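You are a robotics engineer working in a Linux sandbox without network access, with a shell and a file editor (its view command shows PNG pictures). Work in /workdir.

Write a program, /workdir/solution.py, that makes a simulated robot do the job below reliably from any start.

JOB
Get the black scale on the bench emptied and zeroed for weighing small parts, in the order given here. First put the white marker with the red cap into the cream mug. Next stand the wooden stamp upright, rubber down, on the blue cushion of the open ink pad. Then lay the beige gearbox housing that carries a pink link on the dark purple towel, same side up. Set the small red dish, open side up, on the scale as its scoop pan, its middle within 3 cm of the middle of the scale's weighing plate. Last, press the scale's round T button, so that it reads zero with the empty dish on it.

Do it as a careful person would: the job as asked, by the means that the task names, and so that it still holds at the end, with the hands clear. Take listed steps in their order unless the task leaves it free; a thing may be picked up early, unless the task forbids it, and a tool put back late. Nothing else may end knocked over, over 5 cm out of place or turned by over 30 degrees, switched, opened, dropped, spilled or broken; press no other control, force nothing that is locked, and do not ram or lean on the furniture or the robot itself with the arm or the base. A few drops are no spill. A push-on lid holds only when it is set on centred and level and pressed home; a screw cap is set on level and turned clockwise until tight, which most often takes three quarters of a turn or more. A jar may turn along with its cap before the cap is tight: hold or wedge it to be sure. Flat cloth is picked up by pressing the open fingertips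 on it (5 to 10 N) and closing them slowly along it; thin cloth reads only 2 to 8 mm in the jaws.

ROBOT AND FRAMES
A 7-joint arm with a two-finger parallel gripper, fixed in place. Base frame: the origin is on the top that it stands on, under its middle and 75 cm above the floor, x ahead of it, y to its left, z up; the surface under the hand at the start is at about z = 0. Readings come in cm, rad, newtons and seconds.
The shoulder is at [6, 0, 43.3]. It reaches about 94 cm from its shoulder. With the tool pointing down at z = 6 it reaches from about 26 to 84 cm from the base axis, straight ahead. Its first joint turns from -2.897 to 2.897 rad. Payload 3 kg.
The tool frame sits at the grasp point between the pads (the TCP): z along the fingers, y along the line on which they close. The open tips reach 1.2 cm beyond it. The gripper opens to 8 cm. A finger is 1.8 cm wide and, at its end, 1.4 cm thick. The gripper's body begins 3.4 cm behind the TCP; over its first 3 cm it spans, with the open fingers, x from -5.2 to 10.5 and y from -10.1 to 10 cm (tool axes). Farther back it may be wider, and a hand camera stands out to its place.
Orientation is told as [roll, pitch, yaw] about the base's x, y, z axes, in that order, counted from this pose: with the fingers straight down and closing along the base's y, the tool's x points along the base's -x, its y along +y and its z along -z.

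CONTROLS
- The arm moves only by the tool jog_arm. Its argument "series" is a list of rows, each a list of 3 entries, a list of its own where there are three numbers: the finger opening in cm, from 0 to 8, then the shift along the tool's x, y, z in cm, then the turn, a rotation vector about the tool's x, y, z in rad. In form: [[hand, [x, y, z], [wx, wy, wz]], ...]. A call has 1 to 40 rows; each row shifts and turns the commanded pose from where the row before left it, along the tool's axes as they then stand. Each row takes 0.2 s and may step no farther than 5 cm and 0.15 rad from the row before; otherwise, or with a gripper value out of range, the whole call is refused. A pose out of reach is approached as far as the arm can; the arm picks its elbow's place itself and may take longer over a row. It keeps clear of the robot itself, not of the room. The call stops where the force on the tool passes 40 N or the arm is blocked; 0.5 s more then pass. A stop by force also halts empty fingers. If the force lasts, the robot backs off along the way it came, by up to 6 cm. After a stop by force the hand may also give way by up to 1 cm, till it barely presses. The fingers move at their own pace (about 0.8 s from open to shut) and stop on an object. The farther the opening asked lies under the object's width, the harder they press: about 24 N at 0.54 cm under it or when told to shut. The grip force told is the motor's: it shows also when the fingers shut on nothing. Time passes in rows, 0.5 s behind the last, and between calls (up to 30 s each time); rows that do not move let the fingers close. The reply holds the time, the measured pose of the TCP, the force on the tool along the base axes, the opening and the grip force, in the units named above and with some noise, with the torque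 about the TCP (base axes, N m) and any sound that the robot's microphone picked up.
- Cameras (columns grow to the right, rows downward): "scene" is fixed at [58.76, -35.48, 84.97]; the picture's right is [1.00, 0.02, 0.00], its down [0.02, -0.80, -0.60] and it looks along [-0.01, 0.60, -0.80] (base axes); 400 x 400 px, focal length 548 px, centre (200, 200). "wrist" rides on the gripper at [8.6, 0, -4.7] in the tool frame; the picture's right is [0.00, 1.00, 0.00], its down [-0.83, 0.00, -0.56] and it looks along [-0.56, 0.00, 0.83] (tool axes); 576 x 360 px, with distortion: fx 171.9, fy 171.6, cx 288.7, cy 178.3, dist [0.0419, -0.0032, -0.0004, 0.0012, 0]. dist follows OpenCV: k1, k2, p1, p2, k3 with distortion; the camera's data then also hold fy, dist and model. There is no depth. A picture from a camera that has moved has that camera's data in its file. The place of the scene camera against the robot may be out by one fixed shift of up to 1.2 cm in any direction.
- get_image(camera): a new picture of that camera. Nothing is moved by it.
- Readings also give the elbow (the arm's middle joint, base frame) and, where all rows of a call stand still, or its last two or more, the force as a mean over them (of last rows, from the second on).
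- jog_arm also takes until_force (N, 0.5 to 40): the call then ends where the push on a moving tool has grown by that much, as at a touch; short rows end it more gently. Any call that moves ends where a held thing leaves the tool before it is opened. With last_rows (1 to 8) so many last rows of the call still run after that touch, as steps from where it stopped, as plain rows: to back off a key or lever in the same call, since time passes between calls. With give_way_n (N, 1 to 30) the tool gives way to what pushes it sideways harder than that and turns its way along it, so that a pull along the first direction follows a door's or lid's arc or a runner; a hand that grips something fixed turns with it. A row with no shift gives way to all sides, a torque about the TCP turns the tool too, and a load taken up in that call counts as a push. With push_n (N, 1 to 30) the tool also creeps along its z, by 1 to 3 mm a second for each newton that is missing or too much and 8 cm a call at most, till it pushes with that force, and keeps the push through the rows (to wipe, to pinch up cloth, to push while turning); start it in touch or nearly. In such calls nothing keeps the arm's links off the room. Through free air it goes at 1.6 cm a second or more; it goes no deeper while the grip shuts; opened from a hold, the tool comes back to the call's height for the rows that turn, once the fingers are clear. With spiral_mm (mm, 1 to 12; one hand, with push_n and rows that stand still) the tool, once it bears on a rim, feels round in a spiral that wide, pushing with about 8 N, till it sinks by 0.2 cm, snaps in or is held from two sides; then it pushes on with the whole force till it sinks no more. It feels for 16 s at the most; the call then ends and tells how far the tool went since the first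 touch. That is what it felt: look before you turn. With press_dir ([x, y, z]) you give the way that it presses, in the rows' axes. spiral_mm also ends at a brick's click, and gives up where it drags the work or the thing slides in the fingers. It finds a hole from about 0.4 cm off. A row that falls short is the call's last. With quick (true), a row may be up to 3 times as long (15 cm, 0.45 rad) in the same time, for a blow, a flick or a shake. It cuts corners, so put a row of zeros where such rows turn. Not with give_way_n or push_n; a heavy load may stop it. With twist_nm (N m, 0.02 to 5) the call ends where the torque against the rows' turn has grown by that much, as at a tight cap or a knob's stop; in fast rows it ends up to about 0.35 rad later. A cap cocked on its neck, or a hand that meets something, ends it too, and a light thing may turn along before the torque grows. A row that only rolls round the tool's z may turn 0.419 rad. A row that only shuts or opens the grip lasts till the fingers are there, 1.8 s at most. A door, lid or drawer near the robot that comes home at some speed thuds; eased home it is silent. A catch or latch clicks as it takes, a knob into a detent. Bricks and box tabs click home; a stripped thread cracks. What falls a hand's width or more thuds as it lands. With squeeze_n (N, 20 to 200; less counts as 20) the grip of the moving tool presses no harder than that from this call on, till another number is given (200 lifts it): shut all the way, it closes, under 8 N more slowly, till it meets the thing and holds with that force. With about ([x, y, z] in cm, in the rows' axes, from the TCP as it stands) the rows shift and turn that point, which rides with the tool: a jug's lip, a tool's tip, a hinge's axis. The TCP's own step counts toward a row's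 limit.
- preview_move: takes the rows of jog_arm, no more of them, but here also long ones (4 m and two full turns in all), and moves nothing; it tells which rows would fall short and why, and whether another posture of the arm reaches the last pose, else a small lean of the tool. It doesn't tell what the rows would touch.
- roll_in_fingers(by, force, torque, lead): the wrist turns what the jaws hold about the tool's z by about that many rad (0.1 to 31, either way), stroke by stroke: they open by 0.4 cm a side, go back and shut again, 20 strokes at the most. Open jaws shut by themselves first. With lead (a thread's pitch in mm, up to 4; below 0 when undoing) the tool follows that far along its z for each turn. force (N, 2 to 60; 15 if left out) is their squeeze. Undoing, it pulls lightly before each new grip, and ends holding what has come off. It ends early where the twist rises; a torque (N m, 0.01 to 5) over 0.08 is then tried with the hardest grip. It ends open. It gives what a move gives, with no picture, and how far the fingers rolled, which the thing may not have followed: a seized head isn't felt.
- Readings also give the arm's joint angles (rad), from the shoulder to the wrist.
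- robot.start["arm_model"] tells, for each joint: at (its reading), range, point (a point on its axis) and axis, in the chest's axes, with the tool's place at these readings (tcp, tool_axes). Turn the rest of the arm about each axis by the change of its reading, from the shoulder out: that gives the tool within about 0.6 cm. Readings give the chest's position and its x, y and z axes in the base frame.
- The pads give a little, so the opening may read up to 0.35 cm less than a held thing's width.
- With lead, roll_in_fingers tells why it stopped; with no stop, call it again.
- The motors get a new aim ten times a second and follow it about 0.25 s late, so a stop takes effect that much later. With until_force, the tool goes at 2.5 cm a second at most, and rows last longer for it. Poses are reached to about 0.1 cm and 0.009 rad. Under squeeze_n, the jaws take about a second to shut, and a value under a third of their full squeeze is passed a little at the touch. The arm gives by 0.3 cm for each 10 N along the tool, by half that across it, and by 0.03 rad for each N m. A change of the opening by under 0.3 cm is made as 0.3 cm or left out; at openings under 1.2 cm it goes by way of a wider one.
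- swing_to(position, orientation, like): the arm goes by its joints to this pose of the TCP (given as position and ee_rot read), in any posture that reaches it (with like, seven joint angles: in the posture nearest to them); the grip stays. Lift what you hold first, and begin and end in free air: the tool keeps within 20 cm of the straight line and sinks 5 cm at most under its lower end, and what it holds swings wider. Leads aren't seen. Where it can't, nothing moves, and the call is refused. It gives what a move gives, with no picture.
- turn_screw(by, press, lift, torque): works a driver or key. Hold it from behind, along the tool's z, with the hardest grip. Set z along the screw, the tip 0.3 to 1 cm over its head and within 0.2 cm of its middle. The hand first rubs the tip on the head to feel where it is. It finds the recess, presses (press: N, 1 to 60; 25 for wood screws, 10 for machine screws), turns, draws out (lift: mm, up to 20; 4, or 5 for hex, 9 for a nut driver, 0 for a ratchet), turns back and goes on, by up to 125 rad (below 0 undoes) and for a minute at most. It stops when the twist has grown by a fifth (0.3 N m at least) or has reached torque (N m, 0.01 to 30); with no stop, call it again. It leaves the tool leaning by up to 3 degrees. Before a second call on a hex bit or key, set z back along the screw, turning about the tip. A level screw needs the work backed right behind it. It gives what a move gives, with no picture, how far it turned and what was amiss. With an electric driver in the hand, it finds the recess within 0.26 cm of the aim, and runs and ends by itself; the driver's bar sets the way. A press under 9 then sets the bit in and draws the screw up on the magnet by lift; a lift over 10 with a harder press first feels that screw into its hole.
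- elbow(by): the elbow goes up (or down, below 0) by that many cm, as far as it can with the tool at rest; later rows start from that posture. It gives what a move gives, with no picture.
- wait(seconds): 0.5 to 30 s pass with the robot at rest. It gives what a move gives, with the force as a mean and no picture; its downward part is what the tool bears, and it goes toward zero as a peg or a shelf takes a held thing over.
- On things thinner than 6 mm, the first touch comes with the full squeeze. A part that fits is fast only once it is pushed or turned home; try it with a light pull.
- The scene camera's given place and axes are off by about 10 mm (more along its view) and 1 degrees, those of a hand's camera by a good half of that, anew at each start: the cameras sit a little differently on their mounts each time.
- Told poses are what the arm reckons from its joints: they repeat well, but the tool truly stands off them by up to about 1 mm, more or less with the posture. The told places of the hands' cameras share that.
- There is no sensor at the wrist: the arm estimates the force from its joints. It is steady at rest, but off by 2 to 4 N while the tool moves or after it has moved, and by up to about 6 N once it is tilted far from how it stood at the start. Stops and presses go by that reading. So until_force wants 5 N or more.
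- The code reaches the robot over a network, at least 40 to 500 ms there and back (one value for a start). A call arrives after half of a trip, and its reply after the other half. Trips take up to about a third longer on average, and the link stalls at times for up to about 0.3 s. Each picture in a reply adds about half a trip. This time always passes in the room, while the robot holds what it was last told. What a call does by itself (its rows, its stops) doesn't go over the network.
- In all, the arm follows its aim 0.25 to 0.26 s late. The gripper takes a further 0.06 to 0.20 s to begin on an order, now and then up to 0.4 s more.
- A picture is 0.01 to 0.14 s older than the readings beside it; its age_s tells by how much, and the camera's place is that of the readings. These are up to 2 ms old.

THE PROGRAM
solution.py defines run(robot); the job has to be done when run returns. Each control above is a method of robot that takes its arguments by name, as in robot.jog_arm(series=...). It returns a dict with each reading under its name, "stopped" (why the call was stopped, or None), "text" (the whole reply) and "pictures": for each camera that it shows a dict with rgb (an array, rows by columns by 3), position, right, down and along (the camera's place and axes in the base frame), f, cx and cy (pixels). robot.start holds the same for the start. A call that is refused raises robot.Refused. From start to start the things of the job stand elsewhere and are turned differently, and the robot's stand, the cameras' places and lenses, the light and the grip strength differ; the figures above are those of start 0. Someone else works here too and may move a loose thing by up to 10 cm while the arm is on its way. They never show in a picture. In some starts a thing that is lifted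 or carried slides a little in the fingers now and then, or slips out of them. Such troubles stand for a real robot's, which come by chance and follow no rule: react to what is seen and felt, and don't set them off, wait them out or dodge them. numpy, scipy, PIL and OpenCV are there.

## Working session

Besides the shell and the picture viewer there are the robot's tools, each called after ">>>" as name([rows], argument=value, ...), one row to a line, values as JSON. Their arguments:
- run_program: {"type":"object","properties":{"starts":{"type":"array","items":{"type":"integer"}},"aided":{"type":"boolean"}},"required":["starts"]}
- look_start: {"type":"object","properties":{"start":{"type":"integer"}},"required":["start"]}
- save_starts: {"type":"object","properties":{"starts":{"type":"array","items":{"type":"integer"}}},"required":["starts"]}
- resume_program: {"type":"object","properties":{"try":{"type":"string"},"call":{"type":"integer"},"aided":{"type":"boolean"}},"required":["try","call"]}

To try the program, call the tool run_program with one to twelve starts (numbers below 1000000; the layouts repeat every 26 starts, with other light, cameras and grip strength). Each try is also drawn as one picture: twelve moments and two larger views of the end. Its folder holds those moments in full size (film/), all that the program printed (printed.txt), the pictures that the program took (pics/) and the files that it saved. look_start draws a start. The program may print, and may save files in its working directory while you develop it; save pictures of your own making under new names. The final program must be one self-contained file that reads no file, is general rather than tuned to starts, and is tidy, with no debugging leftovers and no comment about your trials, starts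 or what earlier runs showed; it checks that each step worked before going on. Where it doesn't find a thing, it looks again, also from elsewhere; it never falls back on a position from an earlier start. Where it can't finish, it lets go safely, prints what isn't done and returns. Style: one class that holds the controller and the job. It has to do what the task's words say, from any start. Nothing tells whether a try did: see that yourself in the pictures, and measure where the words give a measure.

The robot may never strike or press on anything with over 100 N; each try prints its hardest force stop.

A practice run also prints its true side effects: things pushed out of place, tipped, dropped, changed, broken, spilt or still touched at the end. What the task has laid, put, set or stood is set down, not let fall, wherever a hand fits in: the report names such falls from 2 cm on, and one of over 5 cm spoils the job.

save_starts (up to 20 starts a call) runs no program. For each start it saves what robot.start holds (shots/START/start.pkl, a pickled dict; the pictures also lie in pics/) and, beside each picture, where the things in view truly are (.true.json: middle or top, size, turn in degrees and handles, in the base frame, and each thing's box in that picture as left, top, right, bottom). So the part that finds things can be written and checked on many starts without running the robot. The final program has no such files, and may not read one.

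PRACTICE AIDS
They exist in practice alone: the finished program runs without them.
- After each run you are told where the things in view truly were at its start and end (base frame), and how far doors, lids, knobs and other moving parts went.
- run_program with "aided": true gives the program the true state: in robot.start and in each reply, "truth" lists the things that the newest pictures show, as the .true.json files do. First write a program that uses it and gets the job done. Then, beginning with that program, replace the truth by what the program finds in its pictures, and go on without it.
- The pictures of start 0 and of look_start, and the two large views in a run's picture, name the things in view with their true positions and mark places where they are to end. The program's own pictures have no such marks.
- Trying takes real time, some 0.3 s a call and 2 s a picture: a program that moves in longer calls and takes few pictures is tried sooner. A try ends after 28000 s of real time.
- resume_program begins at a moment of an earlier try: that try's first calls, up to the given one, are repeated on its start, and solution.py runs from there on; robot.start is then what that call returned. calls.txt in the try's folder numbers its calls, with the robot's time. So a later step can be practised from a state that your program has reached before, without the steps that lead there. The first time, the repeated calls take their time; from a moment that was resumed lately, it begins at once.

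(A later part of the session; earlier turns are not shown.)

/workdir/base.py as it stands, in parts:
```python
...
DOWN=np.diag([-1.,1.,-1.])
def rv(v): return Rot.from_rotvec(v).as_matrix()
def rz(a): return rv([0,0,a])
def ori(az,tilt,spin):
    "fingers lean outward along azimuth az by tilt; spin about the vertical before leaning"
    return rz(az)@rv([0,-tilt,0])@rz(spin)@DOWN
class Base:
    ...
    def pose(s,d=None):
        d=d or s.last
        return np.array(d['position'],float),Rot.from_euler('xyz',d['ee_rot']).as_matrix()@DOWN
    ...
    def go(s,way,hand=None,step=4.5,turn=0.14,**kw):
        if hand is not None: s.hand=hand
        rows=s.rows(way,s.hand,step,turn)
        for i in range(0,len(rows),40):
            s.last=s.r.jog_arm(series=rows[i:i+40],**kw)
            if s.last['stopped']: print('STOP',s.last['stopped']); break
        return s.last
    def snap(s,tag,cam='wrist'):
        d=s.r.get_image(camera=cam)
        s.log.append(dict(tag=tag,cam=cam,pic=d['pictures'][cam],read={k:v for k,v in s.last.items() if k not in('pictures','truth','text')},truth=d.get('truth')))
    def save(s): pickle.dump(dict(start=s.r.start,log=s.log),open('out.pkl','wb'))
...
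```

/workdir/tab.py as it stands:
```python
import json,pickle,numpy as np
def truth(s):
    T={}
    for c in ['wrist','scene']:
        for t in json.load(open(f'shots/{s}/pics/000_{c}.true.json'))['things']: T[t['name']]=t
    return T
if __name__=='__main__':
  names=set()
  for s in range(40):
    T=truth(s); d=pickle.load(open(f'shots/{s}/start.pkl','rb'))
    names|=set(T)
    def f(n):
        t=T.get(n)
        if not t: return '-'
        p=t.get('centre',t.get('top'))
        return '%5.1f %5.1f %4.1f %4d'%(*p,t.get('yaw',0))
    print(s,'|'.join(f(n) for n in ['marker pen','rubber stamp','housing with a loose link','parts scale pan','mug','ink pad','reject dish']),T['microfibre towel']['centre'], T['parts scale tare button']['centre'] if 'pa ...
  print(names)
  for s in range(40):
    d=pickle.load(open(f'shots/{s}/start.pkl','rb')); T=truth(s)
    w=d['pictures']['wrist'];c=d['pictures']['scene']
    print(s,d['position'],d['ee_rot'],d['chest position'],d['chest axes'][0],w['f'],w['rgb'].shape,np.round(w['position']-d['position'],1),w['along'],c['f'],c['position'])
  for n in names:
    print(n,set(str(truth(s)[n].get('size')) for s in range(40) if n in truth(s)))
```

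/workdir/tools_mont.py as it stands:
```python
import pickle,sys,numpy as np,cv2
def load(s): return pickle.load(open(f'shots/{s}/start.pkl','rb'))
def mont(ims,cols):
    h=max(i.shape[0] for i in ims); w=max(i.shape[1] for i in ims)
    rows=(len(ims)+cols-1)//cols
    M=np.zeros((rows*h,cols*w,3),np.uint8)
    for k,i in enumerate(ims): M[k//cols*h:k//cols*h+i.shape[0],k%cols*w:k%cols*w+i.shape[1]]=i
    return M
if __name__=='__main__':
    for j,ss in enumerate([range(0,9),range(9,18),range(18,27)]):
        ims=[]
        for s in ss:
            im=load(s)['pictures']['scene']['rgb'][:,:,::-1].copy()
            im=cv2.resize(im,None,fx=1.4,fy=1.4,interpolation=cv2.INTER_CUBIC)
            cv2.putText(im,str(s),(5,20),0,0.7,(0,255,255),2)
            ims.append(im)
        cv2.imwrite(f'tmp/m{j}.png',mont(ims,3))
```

View /workdir/tmp/a.png

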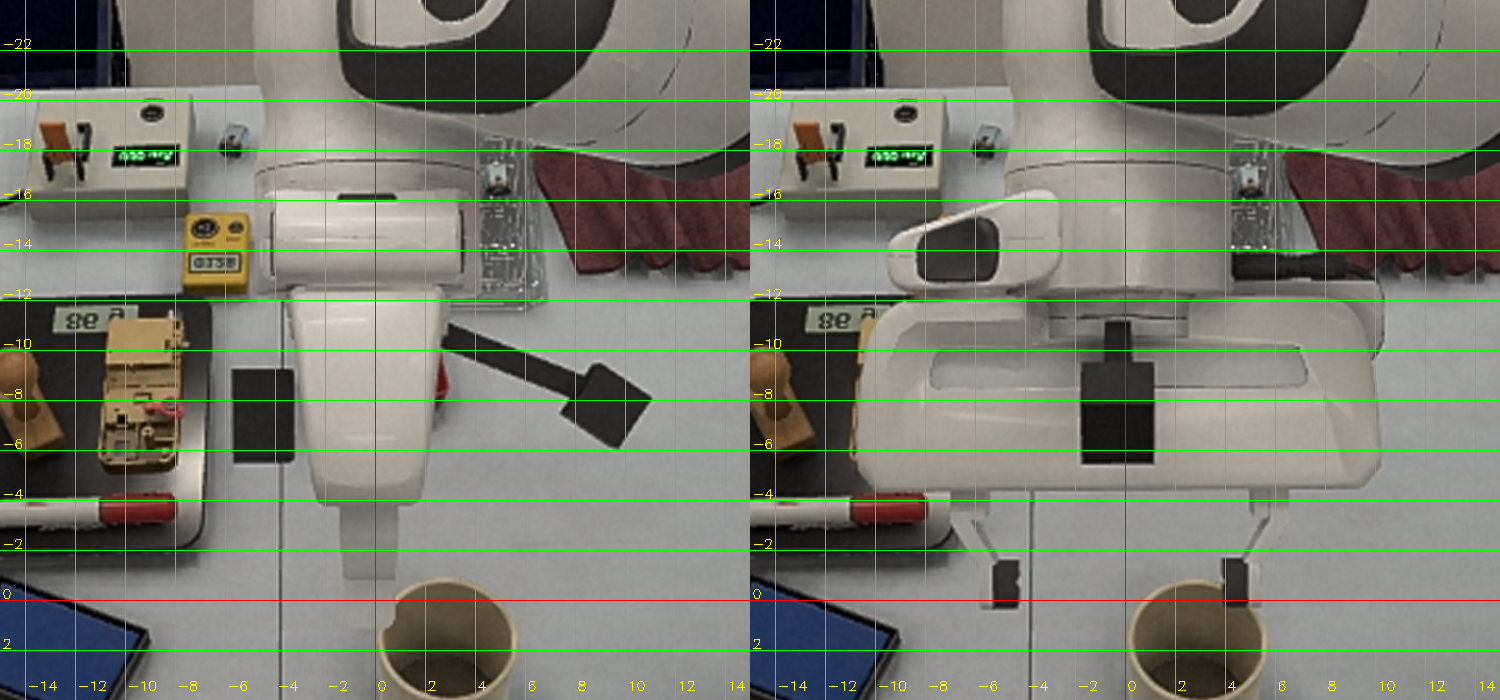

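View /workdir/tmp/b.png

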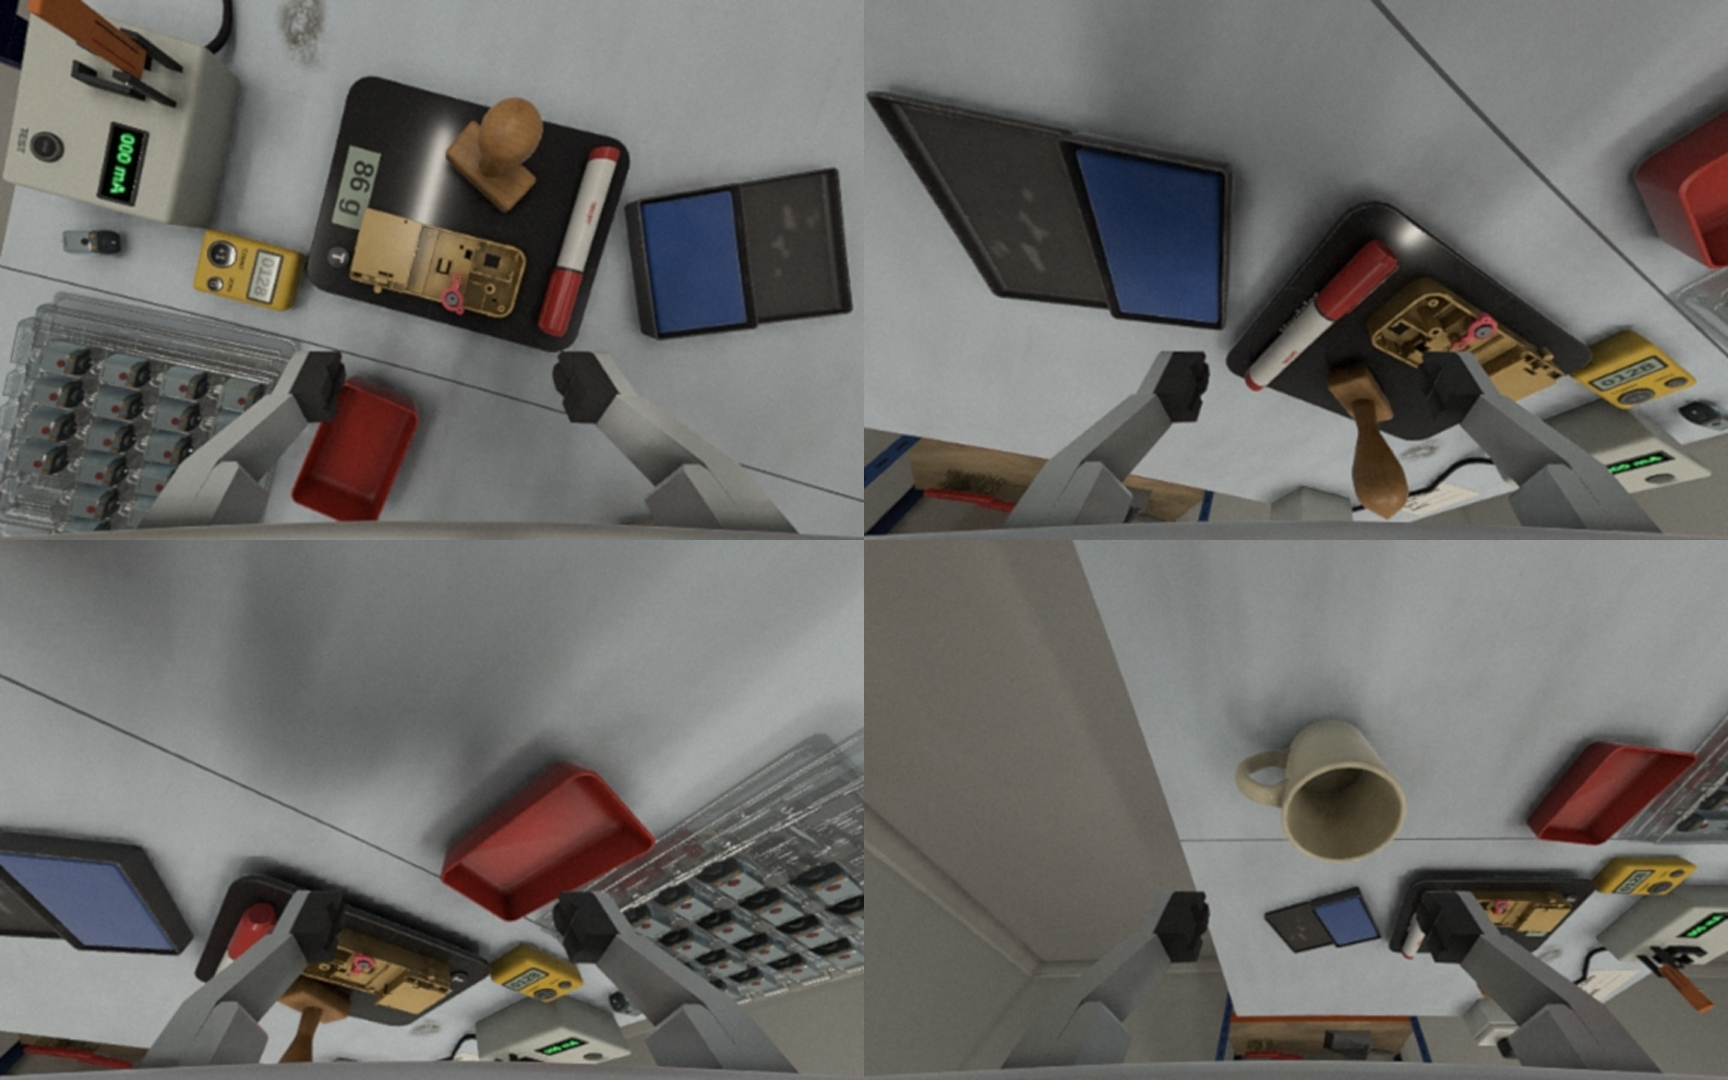

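```bash
cd /workdir
python3 - <<'E'
import pickle,numpy as np,cv2
from base import *
np.set_printoptions(precision=4,suppress=True)
o=pickle.load(open('runs/004_start0/out.pkl','rb'))
Ms=[]
for l in o['log']:
    if l['cam']!='wrist': continue
    w=l['pic'];p=np.array(l['read']['position']);R=Rot.from_euler('xyz',l['read']['ee_rot']).as_matrix()@DOWN
    C=np.array([w['right'],w['down'],w['along']]).T
    Ms.append((R,C,p,w['position']))
M=Rot.from_matrix([R.T@C for R,C,_,_ in Ms]).mean().as_matrix(); print(M)
A=np.vstack([np.hstack([C@M.T,np.eye(3)]) for R,C,p,c in Ms]);b=np.concatenate([c-p for R,C,p,c in Ms])
x=np.linalg.lstsq(A,b,rcond=None)[0];print(x);print((A@x-b).reshape(-1,3))
print(np.array([Rot.from_matrix(R.T@C@M.T).as_rotvec() for R,C,p,c in Ms]))
E
```

```text
[[ 0.0018 -0.8268 -0.5626]
 [ 1.      0.0016  0.0009]
 [ 0.0002 -0.5626  0.8268]]
[ 8.5768 -0.0258 -4.7351 -0.1725  0.1044  0.0901]
[[-0.0031 -0.0155  0.0099]
 [ 0.0171  0.0379 -0.0141]
 [-0.0192  0.0596 -0.0139]
 [ 0.03   -0.0566  0.0195]
 [ 0.0142 -0.036  -0.005 ]
 [-0.0372  0.0264 -0.0329]
 [ 0.0102  0.0051  0.0474]
 [-0.0124 -0.0389 -0.0104]
 [ 0.0036  0.0057 -0.0024]
 [-0.0032  0.0122  0.0018]]
[[-0.0015 -0.0014  0.    ]
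 [-0.0015  0.0001  0.0018]
 [ 0.0003 -0.0006  0.0005]
 [ 0.0016 -0.0009  0.0004]
 [ 0.0015 -0.0009 -0.0006]
 [ 0.0001  0.0011 -0.0007]
 [-0.0009  0.0006 -0.0004]
 [ 0.001   0.0014 -0.0006]
 [-0.0012  0.0011 -0.0005]
 [ 0.0006 -0.0005 -0.    ]]
```

```bash
cd /workdir; python3 - <<'E'
from tools_mont import *
ims=[]
for s in [20,24,9,22,26,8]:
    c=load(s)['pictures']['scene']
    im=cv2.resize(c['rgb'][:,:,::-1],None,fx=1.4,fy=1.4,interpolation=cv2.INTER_CUBIC)
    im=np.clip(255*(im/255.)**0.7,0,255).astype(np.uint8)
    def pr(P):
        P=np.array(P,float)-c['position'];return (int(1.4*(c['cx']+c['f']*(P@c['right'])/(P@c['along']))),int(1.4*(c['cy']+c['f']*(P@c['down'])/(P@c['along']))))
    X0,X1,Y0,Y1=-17,19,-18,18
    for z,col in((10,(0,255,0)),):
        q=[pr([x,y,z]) for x,y in((X0,Y0),(X1,Y0),(X1,Y1),(X0,Y1))]
        cv2.polylines(im,[np.array(q)],True,col,1)
    for x,y in((X1,Y0),(X1,Y1)): cv2.line(im,pr([x,y,10]),pr([x,y,6]),(0,0,255),1)
    ims.append(im)
cv2.imwrite('tmp/a.png',mont(ims,3))
E
```

```text
(no output)
```

View /workdir/tmp/a.png

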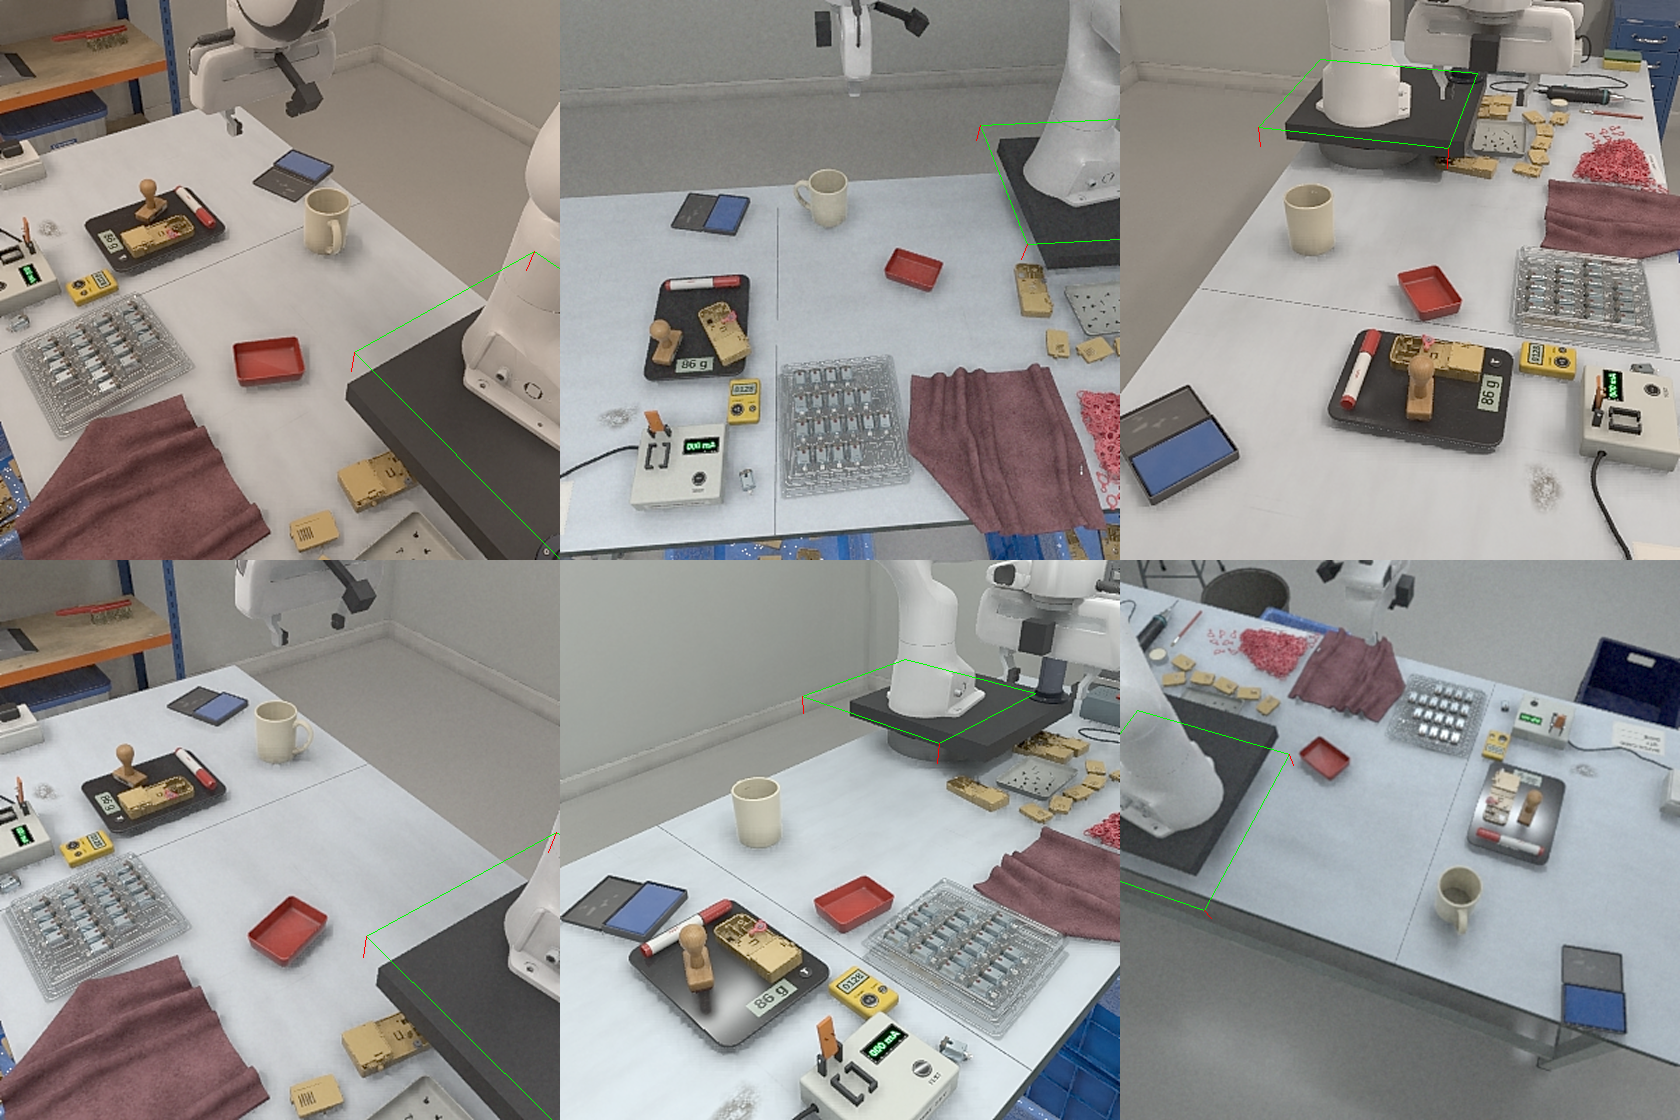

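```bash
cd /workdir
cat > kin.py <<'E'
import numpy as np
from base import *
def forward(m,q):
    n=len(q); R=np.tile(np.eye(3),(n,1,1)); t=np.tile([0,0,43.3],(n,1)); A=[];P=[]
    for i,(a,p,q0) in enumerate(zip(np.array(m['axis']),np.array(m['point']),m['at'])):
        a=a/np.linalg.norm(a)
        A.append(R@a);P.append(R@p+t)
        Ri=Rot.from_rotvec(np.outer(q[:,i]-q0,a)).as_matrix()
        t=t+np.einsum('nij,nj->ni',R,p-Ri@p); R=R@Ri
    tcp=R@np.array(m['tcp'])+t; A=np.stack(A,2);P=np.stack(P,2)
    J=np.concatenate([np.cross(A,tcp[:,:,None]-P,axis=1)/30,A],1)
    return tcp,R@np.array(m['tool_axes']).T,J
def ik(m,p,R,iters=60):
    p=np.atleast_2d(p);R=R.reshape(-1,3,3);n=len(p)
    lo,hi=np.array(m['range']).T
    az=np.arctan2(p[:,1],p[:,0]-6)
    W=R@DOWN
    yaw=np.arctan2(W[:,1,0]-W[:,0,1],W[:,0,0]+W[:,1,1])
    spin=(yaw-az-0.785+np.pi)%(2*np.pi)-np.pi+0.785
    q=np.tile([0,0.6,0,1.8,0,0.6,0],(n,1));q[:,0]=az;q[:,6]=-spin
    for k in range(iters):
        t,Rq,J=forward(m,q)
        e=np.hstack([(p-t)/30,Rot.from_matrix(R@Rq.transpose(0,2,1)).as_rotvec()])
        Ji=J.transpose(0,2,1)@np.linalg.inv(J@J.transpose(0,2,1)+2e-3*np.eye(6))
        pull=np.zeros((n,7)); pull[:,2]=-0.2*q[:,2]*(k<iters-20)
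        dq=(Ji@(e[...,None]-J@pull[...,None]))[...,0]+pull
        dq/=np.maximum(1,np.abs(dq).max(1,keepdims=True)/0.3)
        q=np.clip(q+dq,lo,hi)
    return q,np.linalg.norm(e,axis=1)*30,np.minimum(q-lo,hi-q).min(1)
if __name__=='__main__':
    import pickle,time
    np.set_printoptions(precision=2,suppress=True,linewidth=200)
    m=pickle.load(open('shots/0/start.pkl','rb'))['arm_model']
    tl=np.radians(np.arange(-60,61,10))
    for z in (3,7.5,12):
      print('z',z,np.degrees(tl))
      for r in (30,35,45,55,65,75,80,85,88,91,92.8,93.5):
        t0=time.time()
        q,e,mg=ik(m,np.tile([r,0,z],(len(tl),1)),np.array([ori(0,t,3.0) for t in tl]))
        print(r,np.where(e<0.05,mg,-e))
    print(time.time()-t0)
    print('sideways lean')
    for r in (45,55,65,75,80,83,85,88):
        azs=np.radians([0,20,40,60,90,120,150])
        q,e,mg=ik(m,np.tile([r,0,7.9],(len(azs),1)),np.array([rz(a)@ori(0,0.65,1.5-a) for a in azs]))
        print(r,np.where(e<0.05,mg,-e),q[:,2],q[:,4])
E
python3 kin.py
```

```text
z 3 [-60. -50. -40. -30. -20. -10.   0.  10.  20.  30.  40.  50.  60.]
30 [  0.65   0.59   0.46   0.34   0.24   0.16   0.05 -10.59 -22.86 -31.83 -40.63 -49.32 -57.92]
35 [  0.65   0.65   0.6    0.48   0.37   0.28   0.2   -4.2  -16.16 -28.18 -38.05 -46.38 -54.66]
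45 [  0.65   0.65   0.65   0.65   0.65   0.55   0.46   0.17  -4.55 -15.77 -27.25 -38.91 -50.52]
55 [  0.5    0.65   0.65   0.65   0.65   0.65   0.65   0.41   0.14  -5.24 -15.76 -26.67 -37.99]
65 [ -3.71  -0.14   0.49   0.64   0.65   0.65   0.65   0.64   0.37   0.11  -5.54 -15.3  -25.51]
75 [-11.58  -8.52  -5.29  -1.91   0.4    0.56   0.64   0.65   0.61   0.35   0.11  -4.59 -13.22]
80 [-16.28 -13.06  -9.69  -6.3   -2.92   0.29   0.48   0.55   0.57   0.49   0.24   0.02  -6.9 ]
85 [-20.56 -17.36 -14.02 -10.61  -7.27  -4.07  -1.01   0.35   0.42   0.42   0.38   0.18   0.  ]
88 [-23.05 -19.88 -16.57 -13.2   -9.88  -6.71  -3.78  -1.11   0.26   0.31   0.28   0.2    0.07]
91 [-25.51 -22.36 -19.09 -15.78 -12.5   -9.37  -6.47  -3.9   -1.75  -0.24   0.09  -2.27 -28.53]
92.8 [-26.97 -23.84 -20.61 -17.32 -14.07 -10.96  -8.09  -5.57  -3.44  -2.05  -5.62  -1.9   -5.04]
93.5 [-27.54 -24.42 -21.19 -17.92 -14.68 -11.58  -8.72  -6.2   -4.1   -2.7   -2.73  -4.81  -8.25]
z 7.5 [-60. -50. -40. -30. -20. -10.   0.  10.  20.  30.  40.  50.  60.]
30 [  0.65   0.52   0.39   0.27   0.16   0.07   0.01  -5.34 -16.05 -26.06 -35.64 -44.97 -54.12]
35 [  0.65   0.65   0.54   0.41   0.3    0.2    0.12  -0.39 -12.88 -23.7  -32.81 -41.73 -50.51]
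45 [  0.65   0.65   0.65   0.65   0.6    0.48   0.39   0.26  -1.61 -13.12 -24.82 -36.62 -46.73]
55 [  0.62   0.65   0.65   0.65   0.65   0.65   0.65   0.48   0.2   -3.06 -13.77 -24.83 -36.23]
65 [ -2.76   0.37   0.6    0.65   0.65   0.65   0.65   0.65   0.42   0.15  -4.06 -14.01 -24.38]
75 [-10.34  -7.41  -4.31  -1.07   0.53   0.65   0.65   0.65   0.65   0.39   0.13  -3.89 -12.85]
80 [-15.29 -12.17  -8.85  -5.45  -2.07   0.45   0.6    0.65   0.65   0.51   0.26   0.03  -7.02]
85 [-19.77 -16.59 -13.27  -9.85  -6.45  -3.18   0.27   0.49   0.55   0.55   0.41   0.18  -0.88]
88 [-22.3  -19.16 -15.86 -12.46  -9.09  -5.84  -2.8    0.25   0.42   0.45   0.43   0.28   0.09]
91 [-24.8  -21.69 -18.41 -15.06 -11.73  -8.51  -5.51  -2.82  -0.33   0.3    0.3    0.24   0.12]
92.8 [-26.29 -23.18 -19.93 -16.61 -13.31 -10.11  -7.13  -4.47  -2.23  -0.42   0.17   0.11  -3.99]
93.5 [-26.86 -23.76 -20.52 -17.22 -13.92 -10.74  -7.77  -5.11  -2.9   -1.18  -0.21  -0.45 -14.6 ]
z 12 [-60. -50. -40. -30. -20. -10.   0.  10.  20.  30.  40.  50.  60.]
30 [  0.59   0.46   0.34   0.21   0.1   -0.28  -6.02  -9.3   -8.22 -19.07 -29.64 -39.76 -49.59]
35 [  0.65   0.62   0.49   0.36   0.24   0.14   0.05  -0.82  -5.89 -16.64 -26.71 -36.35 -45.73]
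45 [  0.65   0.65   0.65   0.65   0.56   0.44   0.33   0.25   0.06  -9.48 -21.44 -33.42 -42.  ]
55 [  0.65   0.65   0.65   0.65   0.65   0.65   0.65   0.55   0.28  -0.19 -11.08 -22.27 -33.75]
65 [ -1.95   0.5    0.65   0.65   0.65   0.65   0.65   0.65   0.49   0.21  -2.03 -12.13 -22.61]
75 [ -9.86  -7.36  -3.51  -0.28   0.63   0.65   0.65   0.65   0.65   0.43   0.17  -2.66 -11.84]
80 [-14.43 -11.39  -8.18  -4.82  -1.45   0.56   0.65   0.65   0.65   0.55   0.29   0.05  -6.44]
85 [-19.12 -16.   -12.69  -9.3   -5.87  -2.53   0.44   0.6    0.65   0.65   0.43   0.19  -0.84]
88 [-21.73 -18.61 -15.33 -11.93  -8.52  -5.21  -2.07   0.43   0.55   0.57   0.52   0.28   0.08]
91 [-24.26 -21.17 -17.92 -14.55 -11.17  -7.89  -4.79  -1.96   0.36   0.45   0.45   0.39   0.19]
92.8 [-25.76 -22.69 -19.45 -16.11 -12.76  -9.5   -6.42  -3.62  -1.23   0.33   0.36   0.32   0.21]
93.5 [-26.35 -23.28 -20.05 -16.72 -13.38 -10.12  -7.05  -4.27  -1.89   0.24   0.32   0.28   0.16]
0.03827190399169922
sideways lean
45 [-21.3  -14.27  -2.79   0.35   0.59   0.69   0.79] [0.   0.46 0.43 0.68 0.05 0.03 0.01] [ 0.   -0.16 -0.5  -0.46  1.2   0.7   0.32]
55 [-10.56  -5.98   0.08   0.51   0.86   1.     0.94] [0.   0.31 0.36 0.82 0.05 0.02 0.01] [ 0.   -0.25 -0.74  0.11  1.05  0.62  0.29]
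65 [-1.21  0.04  0.35  0.8   0.9   0.8   0.7 ] [0.   0.14 0.61 0.25 0.04 0.01 0.01] [ 0.   -0.47 -0.42  1.29  0.91  0.55  0.26]
75 [ 0.2   0.3   0.57  0.78  0.67  0.46 -1.99] [-0.    0.33  0.64  0.09  0.03  0.01  0.2 ] [ 0.   -0.34  0.43  1.12  0.78  0.5   0.07]
80 [ 0.33  0.43  0.66  0.65  0.49 -2.6  -6.47] [-0.    0.4   0.32  0.06  0.02  0.33  0.21] [ 0.   -0.1   0.96  1.01  0.72  0.16  0.05]
83 [ 0.41  0.51  0.6   0.56  0.27 -5.25 -9.15] [-0.    0.39  0.18  0.05  0.01  0.37  0.21] [0.   0.11 0.99 0.94 0.67 0.11 0.04]
85 [  0.48   0.52   0.55   0.49  -1.61  -7.02 -10.89] [-0.    0.35  0.13  0.04  0.38  0.38  0.21] [0.   0.28 0.95 0.89 0.26 0.09 0.04]
88 [  0.45   0.45   0.44   0.31  -4.38  -9.67 -13.5 ] [-0.    0.23  0.08  0.03  0.46  0.38  0.21] [-0.    0.49  0.87  0.8   0.15  0.08  0.04]
```

```bash
cd /workdir; cat > collect_tail.py <<'E'
def split(R):
    W=R@DOWN; yaw=np.arctan2(W[1,0]-W[0,1],W[0,0]+W[1,1])
    return yaw,Rot.from_matrix(rz(-yaw)@W).as_rotvec()
def polar(p,R):
    az=np.arctan2(p[1],p[0]-6); yaw,lean=split(R)
    return np.array([az,np.hypot(p[0]-6,p[1]),p[2],(yaw-az-0.785+np.pi)%(2*np.pi)-np.pi+0.785,lean[0],lean[1]])
def unpolar(c): return np.array([6+c[1]*np.cos(c[0]),c[1]*np.sin(c[0]),c[2]]),rz(c[0]+c[3])@rv([c[4],c[5],0])@DOWN
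def travel(b,p,R):
    a=polar(*b.pose());c=polar(p,R)
    n=int(max(abs(c[0]-a[0])*max(a[1],c[1])/4.3,np.linalg.norm((c-a)[1:3])/4.3,np.linalg.norm((c-a)[3:])/0.12+abs(c[0]-a[0])/0.12))+1
    b.go([unpolar(a+(c-a)*t) for t in np.linspace(0,1,n+1)[1:]],step=4.9,turn=0.149)
    e=np.linalg.norm(b.pose()[0]-p)
    if e>0.3: print('short',round(e,2),np.round(c,2),b.last['joint angles'])
def look(b,m,pt,dist,spin,tilt,tag):
    az=np.arctan2(pt[1],pt[0]-6)
    ts=tilt+np.array([0,-.1,.1,-.2,.2,-.3,.3,-.4,.4,-.55,.55,-.7])
    Rs=np.array([ori(az,t,spin) for t in ts]); ray=np.array([-np.sin(0.38),0,np.cos(0.38)])
    ps=pt-Rs@(ray*dist+[8.6,0,-4.7])
    q,e,mg=ik(m,ps,Rs); ok=np.flatnonzero((e<0.05)&(mg>0.15))
    if not len(ok): print('noview',tag); return
    travel(b,ps[ok[0]],Rs[ok[0]]); b.snap(tag)
def run(robot):
    b=Base(robot); m=robot.start['arm_model']
    T={t['name']:t for t in robot.start['truth']}
    P=lambda n:np.array(T[n].get('centre',T[n].get('top')))
    sc=P('parts scale pan')
    look(b,m,sc,27,0,0.1,'s0'); look(b,m,sc,27,1.57,0,'s1'); look(b,m,sc,27,3.0,0,'s2'); look(b,m,sc,22,3.0,0.45,'s3')
    look(b,m,P('ink pad'),24,2.9,0.5,'pad'); look(b,m,P('mug'),24,2.5,0,'mug'); look(b,m,P('mug'),24,1.0,0,'mug2')
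    look(b,m,P('reject dish'),24,1.5,0,'dish'); look(b,m,P('microfibre towel'),32,1.5,0,'towel')
    b.save()
E
(cat base.py; sed -n '3,/^if __name__/p' kin.py | grep -v '^if __name__'; cat collect_tail.py) > solution.py; python3 -c "import solution"
```

```text
(no output)
```

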